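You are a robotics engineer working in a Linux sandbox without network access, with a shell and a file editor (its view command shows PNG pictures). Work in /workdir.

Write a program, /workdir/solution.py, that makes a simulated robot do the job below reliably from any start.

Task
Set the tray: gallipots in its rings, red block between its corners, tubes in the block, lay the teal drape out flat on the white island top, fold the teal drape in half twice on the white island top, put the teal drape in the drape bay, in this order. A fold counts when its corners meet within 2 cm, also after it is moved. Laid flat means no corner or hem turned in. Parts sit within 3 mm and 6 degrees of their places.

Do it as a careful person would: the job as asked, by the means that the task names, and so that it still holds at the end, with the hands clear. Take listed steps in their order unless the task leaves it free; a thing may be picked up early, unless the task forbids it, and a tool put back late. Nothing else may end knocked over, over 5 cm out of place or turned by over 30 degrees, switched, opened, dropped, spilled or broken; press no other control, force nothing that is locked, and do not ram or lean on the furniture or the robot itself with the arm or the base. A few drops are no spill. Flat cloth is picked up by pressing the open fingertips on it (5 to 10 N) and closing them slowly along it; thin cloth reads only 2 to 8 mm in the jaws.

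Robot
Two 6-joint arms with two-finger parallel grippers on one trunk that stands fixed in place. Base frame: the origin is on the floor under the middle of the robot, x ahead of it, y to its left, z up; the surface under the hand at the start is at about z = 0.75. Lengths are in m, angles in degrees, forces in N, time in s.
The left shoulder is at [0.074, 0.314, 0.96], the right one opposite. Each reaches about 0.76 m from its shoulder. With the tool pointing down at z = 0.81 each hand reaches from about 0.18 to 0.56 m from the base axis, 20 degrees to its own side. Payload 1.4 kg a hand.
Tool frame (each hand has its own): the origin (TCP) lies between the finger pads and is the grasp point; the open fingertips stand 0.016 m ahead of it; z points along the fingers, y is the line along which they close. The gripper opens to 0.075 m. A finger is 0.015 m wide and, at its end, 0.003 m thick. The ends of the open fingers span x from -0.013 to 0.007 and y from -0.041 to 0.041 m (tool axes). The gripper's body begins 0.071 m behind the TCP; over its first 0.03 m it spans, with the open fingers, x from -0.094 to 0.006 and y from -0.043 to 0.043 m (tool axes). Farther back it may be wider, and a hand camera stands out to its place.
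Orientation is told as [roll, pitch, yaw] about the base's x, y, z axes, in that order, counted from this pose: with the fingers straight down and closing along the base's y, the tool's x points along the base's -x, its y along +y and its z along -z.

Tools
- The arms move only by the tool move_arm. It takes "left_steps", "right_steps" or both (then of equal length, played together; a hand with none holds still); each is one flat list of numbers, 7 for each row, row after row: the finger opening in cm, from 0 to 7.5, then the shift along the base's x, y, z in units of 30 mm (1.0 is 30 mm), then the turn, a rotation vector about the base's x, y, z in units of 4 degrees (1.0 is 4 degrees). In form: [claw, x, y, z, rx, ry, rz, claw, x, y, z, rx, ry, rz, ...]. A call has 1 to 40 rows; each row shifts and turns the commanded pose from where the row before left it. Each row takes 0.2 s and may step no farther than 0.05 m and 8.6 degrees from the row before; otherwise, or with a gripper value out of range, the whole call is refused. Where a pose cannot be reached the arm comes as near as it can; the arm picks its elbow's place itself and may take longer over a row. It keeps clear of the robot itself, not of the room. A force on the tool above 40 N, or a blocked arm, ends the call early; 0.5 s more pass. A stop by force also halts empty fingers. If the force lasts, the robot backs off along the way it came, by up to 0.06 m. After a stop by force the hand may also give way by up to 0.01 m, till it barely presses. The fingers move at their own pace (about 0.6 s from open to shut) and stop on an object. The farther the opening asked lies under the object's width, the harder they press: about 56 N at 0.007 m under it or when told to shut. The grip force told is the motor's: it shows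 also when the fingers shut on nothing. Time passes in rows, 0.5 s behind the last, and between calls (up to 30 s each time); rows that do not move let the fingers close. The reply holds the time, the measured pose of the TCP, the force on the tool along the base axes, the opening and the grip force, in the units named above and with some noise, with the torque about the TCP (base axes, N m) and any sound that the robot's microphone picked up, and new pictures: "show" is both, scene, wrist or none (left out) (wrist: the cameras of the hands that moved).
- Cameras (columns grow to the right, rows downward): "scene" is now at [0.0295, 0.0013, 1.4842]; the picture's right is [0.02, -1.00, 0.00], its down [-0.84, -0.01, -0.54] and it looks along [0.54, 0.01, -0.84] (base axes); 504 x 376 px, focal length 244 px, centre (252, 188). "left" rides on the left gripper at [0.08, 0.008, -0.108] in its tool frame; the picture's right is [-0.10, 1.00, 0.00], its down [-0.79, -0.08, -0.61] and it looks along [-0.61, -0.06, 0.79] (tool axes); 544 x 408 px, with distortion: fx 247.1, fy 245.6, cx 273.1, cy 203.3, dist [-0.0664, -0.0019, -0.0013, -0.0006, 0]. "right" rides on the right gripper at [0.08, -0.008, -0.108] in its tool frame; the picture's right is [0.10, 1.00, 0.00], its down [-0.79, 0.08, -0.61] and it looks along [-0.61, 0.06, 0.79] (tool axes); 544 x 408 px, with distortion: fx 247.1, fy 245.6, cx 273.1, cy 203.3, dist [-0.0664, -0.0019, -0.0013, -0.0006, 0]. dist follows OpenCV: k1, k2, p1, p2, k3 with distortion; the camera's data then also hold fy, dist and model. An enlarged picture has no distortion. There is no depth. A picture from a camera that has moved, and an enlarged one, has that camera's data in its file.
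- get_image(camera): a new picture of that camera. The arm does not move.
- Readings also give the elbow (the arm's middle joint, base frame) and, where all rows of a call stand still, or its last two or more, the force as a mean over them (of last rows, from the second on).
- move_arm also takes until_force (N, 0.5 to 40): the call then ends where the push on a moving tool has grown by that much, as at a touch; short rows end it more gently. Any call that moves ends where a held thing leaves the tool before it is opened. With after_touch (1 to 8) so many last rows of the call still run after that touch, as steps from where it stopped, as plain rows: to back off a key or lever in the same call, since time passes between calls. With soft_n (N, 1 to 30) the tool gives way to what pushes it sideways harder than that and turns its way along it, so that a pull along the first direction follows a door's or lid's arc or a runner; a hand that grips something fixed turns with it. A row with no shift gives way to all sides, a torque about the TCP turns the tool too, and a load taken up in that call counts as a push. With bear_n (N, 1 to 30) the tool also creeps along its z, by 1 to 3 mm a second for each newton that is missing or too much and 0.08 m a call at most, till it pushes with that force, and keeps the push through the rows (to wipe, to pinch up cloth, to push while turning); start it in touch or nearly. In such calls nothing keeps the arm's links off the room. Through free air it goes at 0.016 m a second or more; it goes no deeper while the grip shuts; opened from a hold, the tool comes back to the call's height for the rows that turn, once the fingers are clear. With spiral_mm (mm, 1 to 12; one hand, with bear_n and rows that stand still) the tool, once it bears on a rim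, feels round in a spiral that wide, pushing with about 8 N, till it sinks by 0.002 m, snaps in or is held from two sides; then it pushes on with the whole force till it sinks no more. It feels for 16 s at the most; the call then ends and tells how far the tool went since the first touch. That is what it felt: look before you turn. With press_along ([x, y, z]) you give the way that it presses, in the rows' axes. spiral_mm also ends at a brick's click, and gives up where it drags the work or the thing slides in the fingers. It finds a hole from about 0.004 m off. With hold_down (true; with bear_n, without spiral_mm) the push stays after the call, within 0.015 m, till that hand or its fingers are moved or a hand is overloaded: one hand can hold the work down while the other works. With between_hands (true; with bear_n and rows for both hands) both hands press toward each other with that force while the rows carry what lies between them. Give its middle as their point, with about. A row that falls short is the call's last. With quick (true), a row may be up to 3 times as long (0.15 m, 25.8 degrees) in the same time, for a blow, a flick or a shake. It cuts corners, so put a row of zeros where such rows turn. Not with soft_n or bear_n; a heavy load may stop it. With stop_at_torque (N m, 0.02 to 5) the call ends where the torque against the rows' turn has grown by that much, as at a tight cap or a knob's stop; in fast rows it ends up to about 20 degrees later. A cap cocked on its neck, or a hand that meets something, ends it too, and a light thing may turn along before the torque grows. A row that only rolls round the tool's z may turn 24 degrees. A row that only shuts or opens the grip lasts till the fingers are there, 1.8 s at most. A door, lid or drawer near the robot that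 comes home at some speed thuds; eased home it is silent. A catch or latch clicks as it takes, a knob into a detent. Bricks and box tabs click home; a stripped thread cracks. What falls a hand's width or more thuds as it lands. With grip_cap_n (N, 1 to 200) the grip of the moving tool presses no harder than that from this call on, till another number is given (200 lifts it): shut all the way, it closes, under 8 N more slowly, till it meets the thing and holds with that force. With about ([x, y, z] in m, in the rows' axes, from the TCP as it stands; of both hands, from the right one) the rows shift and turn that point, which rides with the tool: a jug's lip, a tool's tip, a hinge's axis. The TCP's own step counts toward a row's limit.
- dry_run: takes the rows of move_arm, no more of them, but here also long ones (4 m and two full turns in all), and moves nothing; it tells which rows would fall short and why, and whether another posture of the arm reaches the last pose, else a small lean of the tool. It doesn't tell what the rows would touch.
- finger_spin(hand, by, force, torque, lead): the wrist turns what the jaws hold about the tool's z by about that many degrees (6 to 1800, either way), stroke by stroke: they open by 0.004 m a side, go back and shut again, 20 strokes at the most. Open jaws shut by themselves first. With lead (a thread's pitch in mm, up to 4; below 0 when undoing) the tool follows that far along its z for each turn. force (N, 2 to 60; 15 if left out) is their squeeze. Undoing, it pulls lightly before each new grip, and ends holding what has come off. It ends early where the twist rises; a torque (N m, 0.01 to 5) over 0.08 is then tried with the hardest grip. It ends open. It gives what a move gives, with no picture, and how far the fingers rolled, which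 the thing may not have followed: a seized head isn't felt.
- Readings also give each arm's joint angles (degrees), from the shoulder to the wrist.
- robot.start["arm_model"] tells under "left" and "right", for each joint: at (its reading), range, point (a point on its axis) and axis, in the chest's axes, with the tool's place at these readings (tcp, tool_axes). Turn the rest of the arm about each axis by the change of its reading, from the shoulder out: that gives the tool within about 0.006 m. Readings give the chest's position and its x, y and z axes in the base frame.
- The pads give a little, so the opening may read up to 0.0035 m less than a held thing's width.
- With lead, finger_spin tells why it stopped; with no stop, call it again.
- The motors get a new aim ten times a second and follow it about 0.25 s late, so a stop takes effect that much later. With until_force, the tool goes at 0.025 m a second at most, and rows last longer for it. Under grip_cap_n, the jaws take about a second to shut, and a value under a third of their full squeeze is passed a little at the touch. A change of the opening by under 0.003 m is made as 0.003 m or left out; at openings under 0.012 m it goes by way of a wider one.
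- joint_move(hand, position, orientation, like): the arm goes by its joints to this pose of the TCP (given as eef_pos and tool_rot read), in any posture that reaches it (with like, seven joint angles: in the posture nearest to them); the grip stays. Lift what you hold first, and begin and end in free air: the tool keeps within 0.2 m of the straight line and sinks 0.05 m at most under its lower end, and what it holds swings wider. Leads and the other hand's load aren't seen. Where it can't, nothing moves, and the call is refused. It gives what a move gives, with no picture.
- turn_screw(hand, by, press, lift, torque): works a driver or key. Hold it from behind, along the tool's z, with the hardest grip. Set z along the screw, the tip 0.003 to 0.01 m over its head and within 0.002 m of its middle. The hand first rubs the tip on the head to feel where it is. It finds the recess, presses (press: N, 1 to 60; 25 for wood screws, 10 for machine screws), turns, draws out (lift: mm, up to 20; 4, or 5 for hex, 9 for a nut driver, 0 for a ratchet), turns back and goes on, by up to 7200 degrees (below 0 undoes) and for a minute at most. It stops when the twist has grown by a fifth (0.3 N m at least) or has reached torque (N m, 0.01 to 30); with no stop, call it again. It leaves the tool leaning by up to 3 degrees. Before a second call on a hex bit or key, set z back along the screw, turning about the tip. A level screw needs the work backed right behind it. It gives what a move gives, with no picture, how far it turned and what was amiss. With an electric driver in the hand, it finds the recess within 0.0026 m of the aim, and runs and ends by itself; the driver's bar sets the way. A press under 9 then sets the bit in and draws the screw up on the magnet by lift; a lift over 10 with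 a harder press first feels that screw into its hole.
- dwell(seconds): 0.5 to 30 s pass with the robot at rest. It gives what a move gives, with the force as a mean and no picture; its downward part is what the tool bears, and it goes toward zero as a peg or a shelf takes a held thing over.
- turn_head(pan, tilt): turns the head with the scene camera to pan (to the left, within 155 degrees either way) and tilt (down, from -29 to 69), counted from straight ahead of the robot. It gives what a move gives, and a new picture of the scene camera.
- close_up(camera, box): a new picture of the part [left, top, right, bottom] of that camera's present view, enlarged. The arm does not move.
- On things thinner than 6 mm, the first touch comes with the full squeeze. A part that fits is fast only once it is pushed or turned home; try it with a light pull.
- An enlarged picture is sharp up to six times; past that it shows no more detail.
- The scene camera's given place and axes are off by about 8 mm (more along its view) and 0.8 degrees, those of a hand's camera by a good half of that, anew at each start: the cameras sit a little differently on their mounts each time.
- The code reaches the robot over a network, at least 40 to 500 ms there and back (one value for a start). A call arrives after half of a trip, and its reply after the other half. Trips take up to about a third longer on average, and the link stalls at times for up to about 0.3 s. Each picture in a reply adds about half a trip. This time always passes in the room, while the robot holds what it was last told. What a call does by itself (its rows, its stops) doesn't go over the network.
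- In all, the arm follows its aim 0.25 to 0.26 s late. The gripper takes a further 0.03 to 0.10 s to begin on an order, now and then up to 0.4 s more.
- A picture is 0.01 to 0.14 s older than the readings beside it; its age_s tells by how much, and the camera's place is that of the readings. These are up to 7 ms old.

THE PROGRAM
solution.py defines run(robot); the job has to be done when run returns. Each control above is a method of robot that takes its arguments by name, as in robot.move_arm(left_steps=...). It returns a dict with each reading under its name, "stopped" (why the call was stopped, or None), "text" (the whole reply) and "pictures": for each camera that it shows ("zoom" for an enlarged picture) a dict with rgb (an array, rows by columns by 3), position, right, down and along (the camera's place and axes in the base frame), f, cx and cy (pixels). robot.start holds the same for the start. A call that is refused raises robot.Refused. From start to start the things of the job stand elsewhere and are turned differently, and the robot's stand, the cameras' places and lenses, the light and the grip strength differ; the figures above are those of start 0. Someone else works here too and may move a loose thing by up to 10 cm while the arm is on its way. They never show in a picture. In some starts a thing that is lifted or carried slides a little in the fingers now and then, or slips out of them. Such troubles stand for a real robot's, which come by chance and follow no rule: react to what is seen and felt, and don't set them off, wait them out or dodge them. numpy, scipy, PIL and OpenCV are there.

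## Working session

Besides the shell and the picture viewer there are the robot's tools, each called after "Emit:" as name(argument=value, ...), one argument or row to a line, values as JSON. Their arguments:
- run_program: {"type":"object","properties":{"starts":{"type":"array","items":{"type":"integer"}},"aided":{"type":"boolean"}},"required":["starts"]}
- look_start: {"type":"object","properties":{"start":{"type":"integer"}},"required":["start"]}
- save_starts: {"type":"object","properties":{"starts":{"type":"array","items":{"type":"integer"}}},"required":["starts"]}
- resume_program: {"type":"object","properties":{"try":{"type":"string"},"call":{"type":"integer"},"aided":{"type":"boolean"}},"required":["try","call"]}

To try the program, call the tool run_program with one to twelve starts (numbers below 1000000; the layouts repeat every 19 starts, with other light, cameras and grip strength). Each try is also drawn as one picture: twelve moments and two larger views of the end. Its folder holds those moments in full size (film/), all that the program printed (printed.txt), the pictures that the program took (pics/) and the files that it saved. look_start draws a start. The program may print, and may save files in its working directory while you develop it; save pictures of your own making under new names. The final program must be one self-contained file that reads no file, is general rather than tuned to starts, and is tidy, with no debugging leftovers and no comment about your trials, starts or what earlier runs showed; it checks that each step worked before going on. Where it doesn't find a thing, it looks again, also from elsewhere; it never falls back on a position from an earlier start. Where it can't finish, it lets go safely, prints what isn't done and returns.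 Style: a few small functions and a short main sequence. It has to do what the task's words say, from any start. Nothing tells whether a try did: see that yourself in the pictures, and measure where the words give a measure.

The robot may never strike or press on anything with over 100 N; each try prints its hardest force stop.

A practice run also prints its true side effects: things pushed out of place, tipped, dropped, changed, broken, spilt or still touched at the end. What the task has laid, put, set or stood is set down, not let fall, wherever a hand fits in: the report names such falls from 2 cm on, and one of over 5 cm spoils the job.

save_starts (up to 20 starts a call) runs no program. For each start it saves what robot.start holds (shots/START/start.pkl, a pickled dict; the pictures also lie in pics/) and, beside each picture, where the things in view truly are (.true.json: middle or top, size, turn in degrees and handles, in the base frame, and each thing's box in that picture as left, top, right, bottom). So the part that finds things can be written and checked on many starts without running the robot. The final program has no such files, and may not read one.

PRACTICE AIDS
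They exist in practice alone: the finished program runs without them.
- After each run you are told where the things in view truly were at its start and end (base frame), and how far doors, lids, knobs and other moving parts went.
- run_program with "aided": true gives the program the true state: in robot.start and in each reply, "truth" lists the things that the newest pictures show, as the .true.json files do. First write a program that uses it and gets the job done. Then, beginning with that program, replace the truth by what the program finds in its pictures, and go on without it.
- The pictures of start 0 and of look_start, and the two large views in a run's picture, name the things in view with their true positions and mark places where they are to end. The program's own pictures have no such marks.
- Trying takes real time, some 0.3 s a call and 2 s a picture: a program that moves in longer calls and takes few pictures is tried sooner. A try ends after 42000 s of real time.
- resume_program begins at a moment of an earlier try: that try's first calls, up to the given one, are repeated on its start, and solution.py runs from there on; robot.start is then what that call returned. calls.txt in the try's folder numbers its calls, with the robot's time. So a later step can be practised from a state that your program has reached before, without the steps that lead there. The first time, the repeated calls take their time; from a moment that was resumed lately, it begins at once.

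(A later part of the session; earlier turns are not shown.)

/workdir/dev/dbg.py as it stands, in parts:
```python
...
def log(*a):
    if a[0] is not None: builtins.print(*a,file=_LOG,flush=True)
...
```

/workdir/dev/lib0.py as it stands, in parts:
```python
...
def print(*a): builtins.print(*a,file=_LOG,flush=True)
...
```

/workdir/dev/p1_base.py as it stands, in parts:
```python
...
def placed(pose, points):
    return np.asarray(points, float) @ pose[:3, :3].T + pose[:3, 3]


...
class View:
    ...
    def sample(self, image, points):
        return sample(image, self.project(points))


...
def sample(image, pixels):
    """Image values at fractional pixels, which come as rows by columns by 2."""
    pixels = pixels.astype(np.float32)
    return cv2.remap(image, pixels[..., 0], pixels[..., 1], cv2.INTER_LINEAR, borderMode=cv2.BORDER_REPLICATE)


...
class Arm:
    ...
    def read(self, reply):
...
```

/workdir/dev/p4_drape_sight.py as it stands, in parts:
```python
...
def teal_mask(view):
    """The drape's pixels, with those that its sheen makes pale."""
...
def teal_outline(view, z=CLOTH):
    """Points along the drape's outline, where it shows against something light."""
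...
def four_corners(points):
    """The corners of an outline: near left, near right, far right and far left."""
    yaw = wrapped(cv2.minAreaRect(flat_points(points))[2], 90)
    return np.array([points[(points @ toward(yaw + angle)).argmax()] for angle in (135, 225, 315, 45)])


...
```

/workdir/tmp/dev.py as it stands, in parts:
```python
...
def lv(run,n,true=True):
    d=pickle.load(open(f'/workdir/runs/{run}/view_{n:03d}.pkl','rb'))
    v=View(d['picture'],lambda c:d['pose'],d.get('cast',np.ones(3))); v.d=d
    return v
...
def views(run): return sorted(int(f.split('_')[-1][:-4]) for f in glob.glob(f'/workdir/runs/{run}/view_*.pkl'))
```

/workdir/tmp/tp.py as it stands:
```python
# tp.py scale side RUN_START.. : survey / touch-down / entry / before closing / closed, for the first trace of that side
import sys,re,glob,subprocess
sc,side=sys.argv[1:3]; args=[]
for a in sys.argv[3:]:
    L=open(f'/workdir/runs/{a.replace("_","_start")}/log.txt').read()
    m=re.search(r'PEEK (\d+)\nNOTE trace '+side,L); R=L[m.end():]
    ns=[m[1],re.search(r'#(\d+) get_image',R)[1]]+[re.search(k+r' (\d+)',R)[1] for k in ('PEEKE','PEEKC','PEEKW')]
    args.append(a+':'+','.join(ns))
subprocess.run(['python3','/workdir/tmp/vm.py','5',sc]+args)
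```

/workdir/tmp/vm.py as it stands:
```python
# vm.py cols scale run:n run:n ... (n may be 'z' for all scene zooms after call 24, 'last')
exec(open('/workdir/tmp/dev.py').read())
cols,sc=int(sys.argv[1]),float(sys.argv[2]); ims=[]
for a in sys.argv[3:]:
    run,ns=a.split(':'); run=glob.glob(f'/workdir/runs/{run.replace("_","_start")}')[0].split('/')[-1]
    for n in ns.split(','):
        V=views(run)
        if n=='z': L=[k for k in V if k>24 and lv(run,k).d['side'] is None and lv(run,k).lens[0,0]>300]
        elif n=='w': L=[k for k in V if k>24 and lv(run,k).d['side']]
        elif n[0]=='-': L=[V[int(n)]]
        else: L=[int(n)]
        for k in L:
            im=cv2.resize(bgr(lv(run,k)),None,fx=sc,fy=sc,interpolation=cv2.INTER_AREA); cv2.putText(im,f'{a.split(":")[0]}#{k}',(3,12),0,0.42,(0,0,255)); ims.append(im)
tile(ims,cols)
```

View /workdir/tmp/m.png

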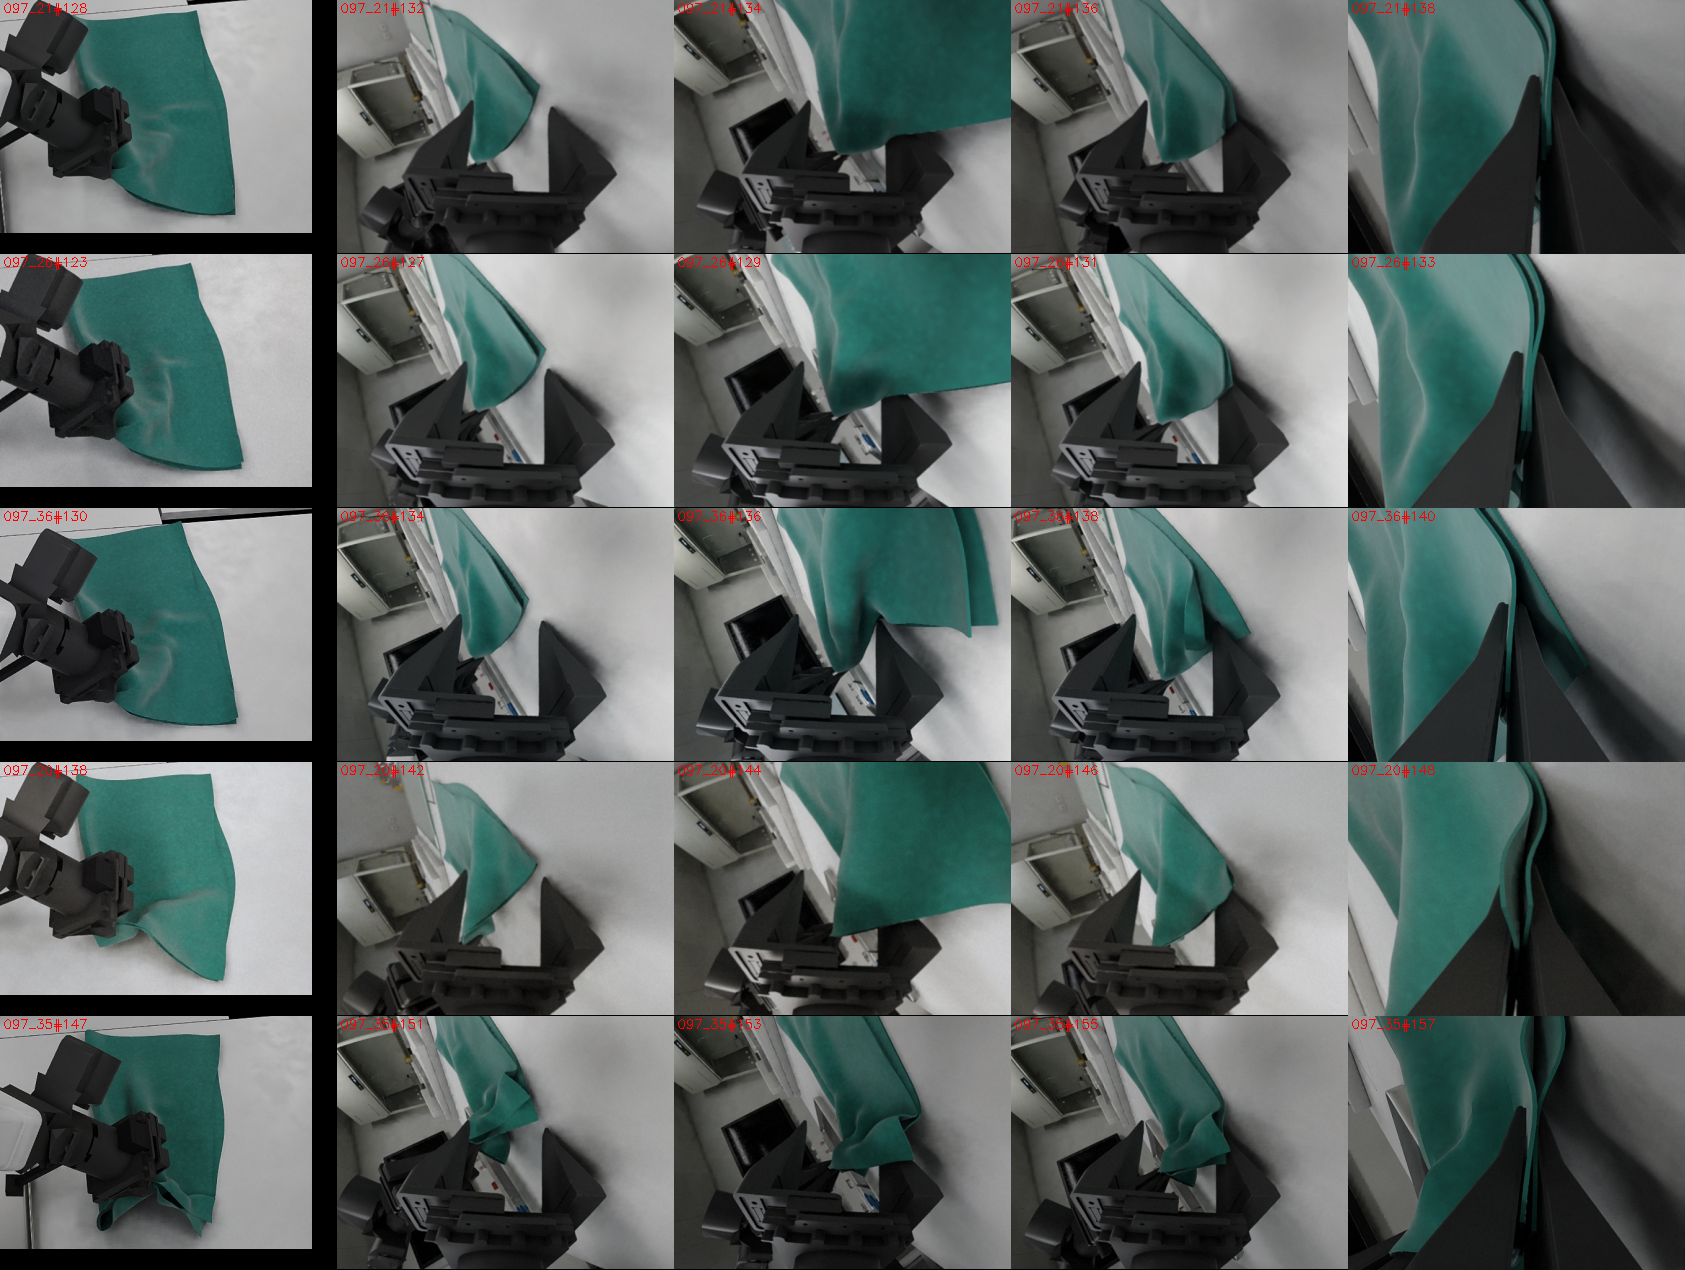

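```bash
cd /workdir && cat > tmp/f1.py <<'E'
import sys,re,glob,ast,numpy as np
for r in sys.argv[1:]:
  for d in sorted(glob.glob(f'/workdir/runs/{r}*'),key=lambda s:int(s.split('start')[1])):
    T=open(d+'/log.txt').read()
    if 'DUMP lay_flat' not in T: continue
    T=T[T.index('DUMP lay_flat'):]; T=T[:T.index('DUMP fold_once')] if 'DUMP fold_once' in T else T
    L=T.split('\n'); i=[k for k,l in enumerate(L) if l.startswith('NOTE release')]
    if not i: continue
    i=i[0]; dr=lambda k:np.array(ast.literal_eval(L[k][6:L[k].index(']]')+2]))
    pre=dr(max(k for k in range(i) if L[k].startswith('DRAPE'))); post=dr(min(k for k in range(i,len(L)) if L[k].startswith('DRAPE')))
    rel=ast.literal_eval(L[i][13:]); sc={s:(int(float(w)*1e4),int(float(t)*1e3)) for s,w,t in re.findall(r'NOTE scoop (\w)\w* (\S+) taken (\S+)',T)}
    f=lambda v:' '.join('%3d'%x for x in v)
    print(d.split('/')[-1].replace('_start',' ').ljust(6),'L',sc['l'],f(rel[0][0]),'%5.2f'%rel[0][4][0],'A',f(pre[0]-pre[3]),'| R',sc['r'],f(rel[1][0]),'%5.2f'%rel[1][4][0],'B',f(pre[1]-pre[2]),'| post',f(post[0]-post[3]),',',f(post[1]-post[2]),'lips',T.count('key lip'))
E
python3 tmp/f1.py 094 095 096 097
```

```text
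094 0  L (23, 36) -46 -17  28  0.11 A -48  -4  31 | R (27, 33) -36  18  28 -0.40 B -39   6  27 | post  -3  -6  10 ,  -7   4  15 lips 0
094 1  L (22, 32) -43 -18  27  0.10 A -44  -6  30 | R (32, 32) -37  17  27 -0.30 B -37   6  32 | post   9  -6   7 ,  -8   3  15 lips 0
094 3  L (23, 33) -43 -18  29  0.01 A -52  -4  30 | R (27, 34) -38  19  25 -0.40 B -44   9  26 | post  -4  -5   8 , -10   7  17 lips 0
094 4  L (25, 34) -44 -17  29  0.40 A -44  -6  31 | R (23, 34) -40  19  26 -0.21 B -40  10  26 | post -53   3   3 , -59   4   4 lips 3
094 5  L (27, 33) -45 -18  28  0.09 A -46  -4  31 | R (27, 33) -36  18  28 -0.20 B -38   8  27 | post   3  -4  10 ,  -2   6  16 lips 0
094 7  L (22, 34) -44 -19  27  0.09 A -47  -6  29 | R (23, 32) -36  18  27 -0.29 B -36   8  30 | post -55   1   3 , -55   2   4 lips 1
094 9  L (27, 34) -45 -16  27  0.40 A -46  -8  27 | R (28, 33) -39  21  25 -0.31 B -42   9  27 | post  -6  -6  16 ,  -2   5  13 lips 0
094 12 L (23, 34) -46 -16  25 -0.10 A -47  -1  26 | R (23, 32) -37  19  23 -0.41 B -41   7  20 | post -55   3   4 , -54   5   4 lips 3
094 14 L (28, 34) -43 -15  26  0.41 A -42  -6  23 | R (28, 32) -36  20  27 -0.30 B -40   7  27 | post -50  -1   3 , -61   1   4 lips 2
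094 15 L (23, 32) -44 -15  29  0.30 A -43  -6  27 | R (23, 34) -39  19  28 -0.30 B -40   7  29 | post -54  -1   4 , -60   0   4 lips 1
095 20 L (22, 35) -44 -17  28  0.09 A -45  -5  30 | R (28, 31) -32  20  28 -0.30 B -34   7  30 | post   3  -3  10 ,   0   5  15 lips 0
095 25 L (28, 33) -42 -19  29  0.09 A -43  -4  30 | R (28, 32) -32  19  29 -0.20 B -33   6  33 | post   5  -4   8 ,   2   3  13 lips 0
095 29 L (28, 34) -44 -15  27  0.40 A -45  -6  29 | R (28, 33) -34  17  29 -0.21 B -36   4  34 | post   5  -4  10 ,  -1   3  15 lips 0
095 32 L (23, 33) -43 -16  27 -0.10 A -44  -6  29 | R (28, 33) -35  16  27 -0.40 B -34   7  30 | post   3  -4  12 ,   2   4  11 lips 0
095 33 L (23, 36) -46 -20  27  0.31 A -47  -9  22 | R (23, 32) -34  20  28 -0.30 B -36   7  27 | post -56  -3   5 , -56   1   3 lips 3
095 34 L (28, 34) -45 -16  27  0.40 A -45  -7  26 | R (28, 32) -35  21  25 -0.31 B -39   9  26 | post -54   0   3 , -59   2   4 lips 2
095 35 L (23, 34) -44 -18  29  0.11 A -45  -8  31 | R (23, 33) -35  20  27 -0.39 B -37   7  26 | post   1  -3  13 ,   2   7  13 lips 0
096 20 L (28, 32) -43 -18  27  0.11 A -43  -7  30 | R (22, 33) -33  18  27 -0.40 B -34   6  27 | post   2  -2  12 ,  -3   4  17 lips 0
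096 21 L (22, 33) -44 -15  29  0.31 A -44  -6  31 | R (27, 32) -33  20  29 -0.31 B -36   7  31 | post   3  -4   8 ,  -2   5  13 lips 0
096 23 L (26, 34) -44 -17  29  0.40 A -44  -6  30 | R (23, 32) -34  18  26 -0.20 B -36   5  25 | post -52   1   3 , -58   1   5 lips 1
096 26 L (22, 34) -42 -20  26  0.10 A -43  -6  27 | R (25, 33) -32  20  27 -0.28 B -34   7  29 | post   2  -4  14 ,   3   6  15 lips 0
096 28 L (23, 34) -45 -15  24  0.38 A -43  -3  22 | R (28, 32) -35  17  28 -0.31 B -37   5  30 | post   6  -6  13 ,  -3   2  16 lips 0
096 29 L (28, 32) -43 -17  27  0.40 A -43  -7  28 | R (22, 33) -34  20  28 -0.20 B -36   8  31 | post   6  -7  11 ,   2   4  13 lips 0
096 30 L (22, 33) -43 -16  27  0.01 A -44  -5  30 | R (28, 34) -37  19  24 -0.30 B -41   5  25 | post -50   1   4 , -60   1   4 lips 4
096 33 L (23, 35) -46 -18  27  0.30 A -45  -5  24 | R (23, 33) -34  22  27 -0.30 B -37  10  27 | post   2  -5   8 ,  -5   6  17 lips 0
096 35 L (27, 34) -44 -17  28 -0.00 A -44  -7  30 | R (27, 31) -35  17  26 -0.40 B -37   7  23 | post   2  -1  13 ,   1   8  16 lips 0
096 36 L (27, 33) -44 -16  28  0.09 A -45  -4  30 | R (23, 33) -35  19  26 -0.30 B -35   9  28 | post   0  -1  12 ,  -1   5  18 lips 0
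097 20 L (28, 35) -46 -17  28  0.10 A -49  -4  30 | R (23, 33) -32  21  30 -0.29 B -33   8  32 | post   6  -4   9 ,   1   6  14 lips 0
097 21 L (22, 32) -42 -15  29  0.19 A -42  -6  32 | R (27, 33) -34  20  28 -0.30 B -37   6  30 | post   1  -4  10 ,  -4   4  16 lips 0
097 23 L (28, 34) -45 -15  26  0.50 A -44  -4  26 | R (28, 32) -32  18  29 -0.20 B -34   8  29 | post  10  -6  11 ,  -2   5  17 lips 0
097 25 L (28, 34) -46 -17  27  0.10 A -45  -4  28 | R (25, 32) -36  17  27 -0.21 B -37   6  29 | post   3  -2   5 ,   1   5  13 lips 0
097 26 L (28, 33) -44 -17  26  0.11 A -46  -5  27 | R (31, 34) -30  21  29 -0.19 B -30   7  33 | post   4  -3  10 ,   5   6  11 lips 0
097 28 L (28, 33) -44 -14  26  0.40 A -45  -6  26 | R (27, 31) -34  21  25 -0.30 B -36   7  27 | post -62  -2   3 , -52   1   4 lips 3
097 29 L (28, 33) -47 -12  20  0.39 A -47  -2  20 | R (28, 33) -35  18  29 -0.21 B -36   6  33 | post -60  -1   5 , -59  -1   5 lips 1
097 30 L (22, 34) -44 -18  28  0.01 A -44  -7  31 | R (28, 33) -35  21  28 -0.31 B -37   6  29 | post   6  -6  10 ,  -4   0  14 lips 0
097 33 L (22, 34) -44 -16  28  0.41 A -43  -6  28 | R (23, 31) -34  21  27 -0.30 B -36   9  26 | post -52   1   5 , -58   3   4 lips 5
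097 34 L (23, 32) -44 -18  28  0.50 A -41  -7  28 | R (28, 34) -37  20  25 -0.31 B -40   8  27 | post -49  -5   3 , -59  -2   4 lips 1
097 35 L (28, 33) -43 -17  27  0.11 A -46  -7  28 | R (28, 32) -34  19  29 -0.40 B -35   7  28 | post   6  -5  10 ,   1   5  14 lips 0
097 36 L (21, 32) -43 -15  29  0.10 A -46  -4  29 | R (23, 33) -35  20  29 -0.30 B -36   9  31 | post   0  -3   9 ,  -1   4  14 lips 0
```

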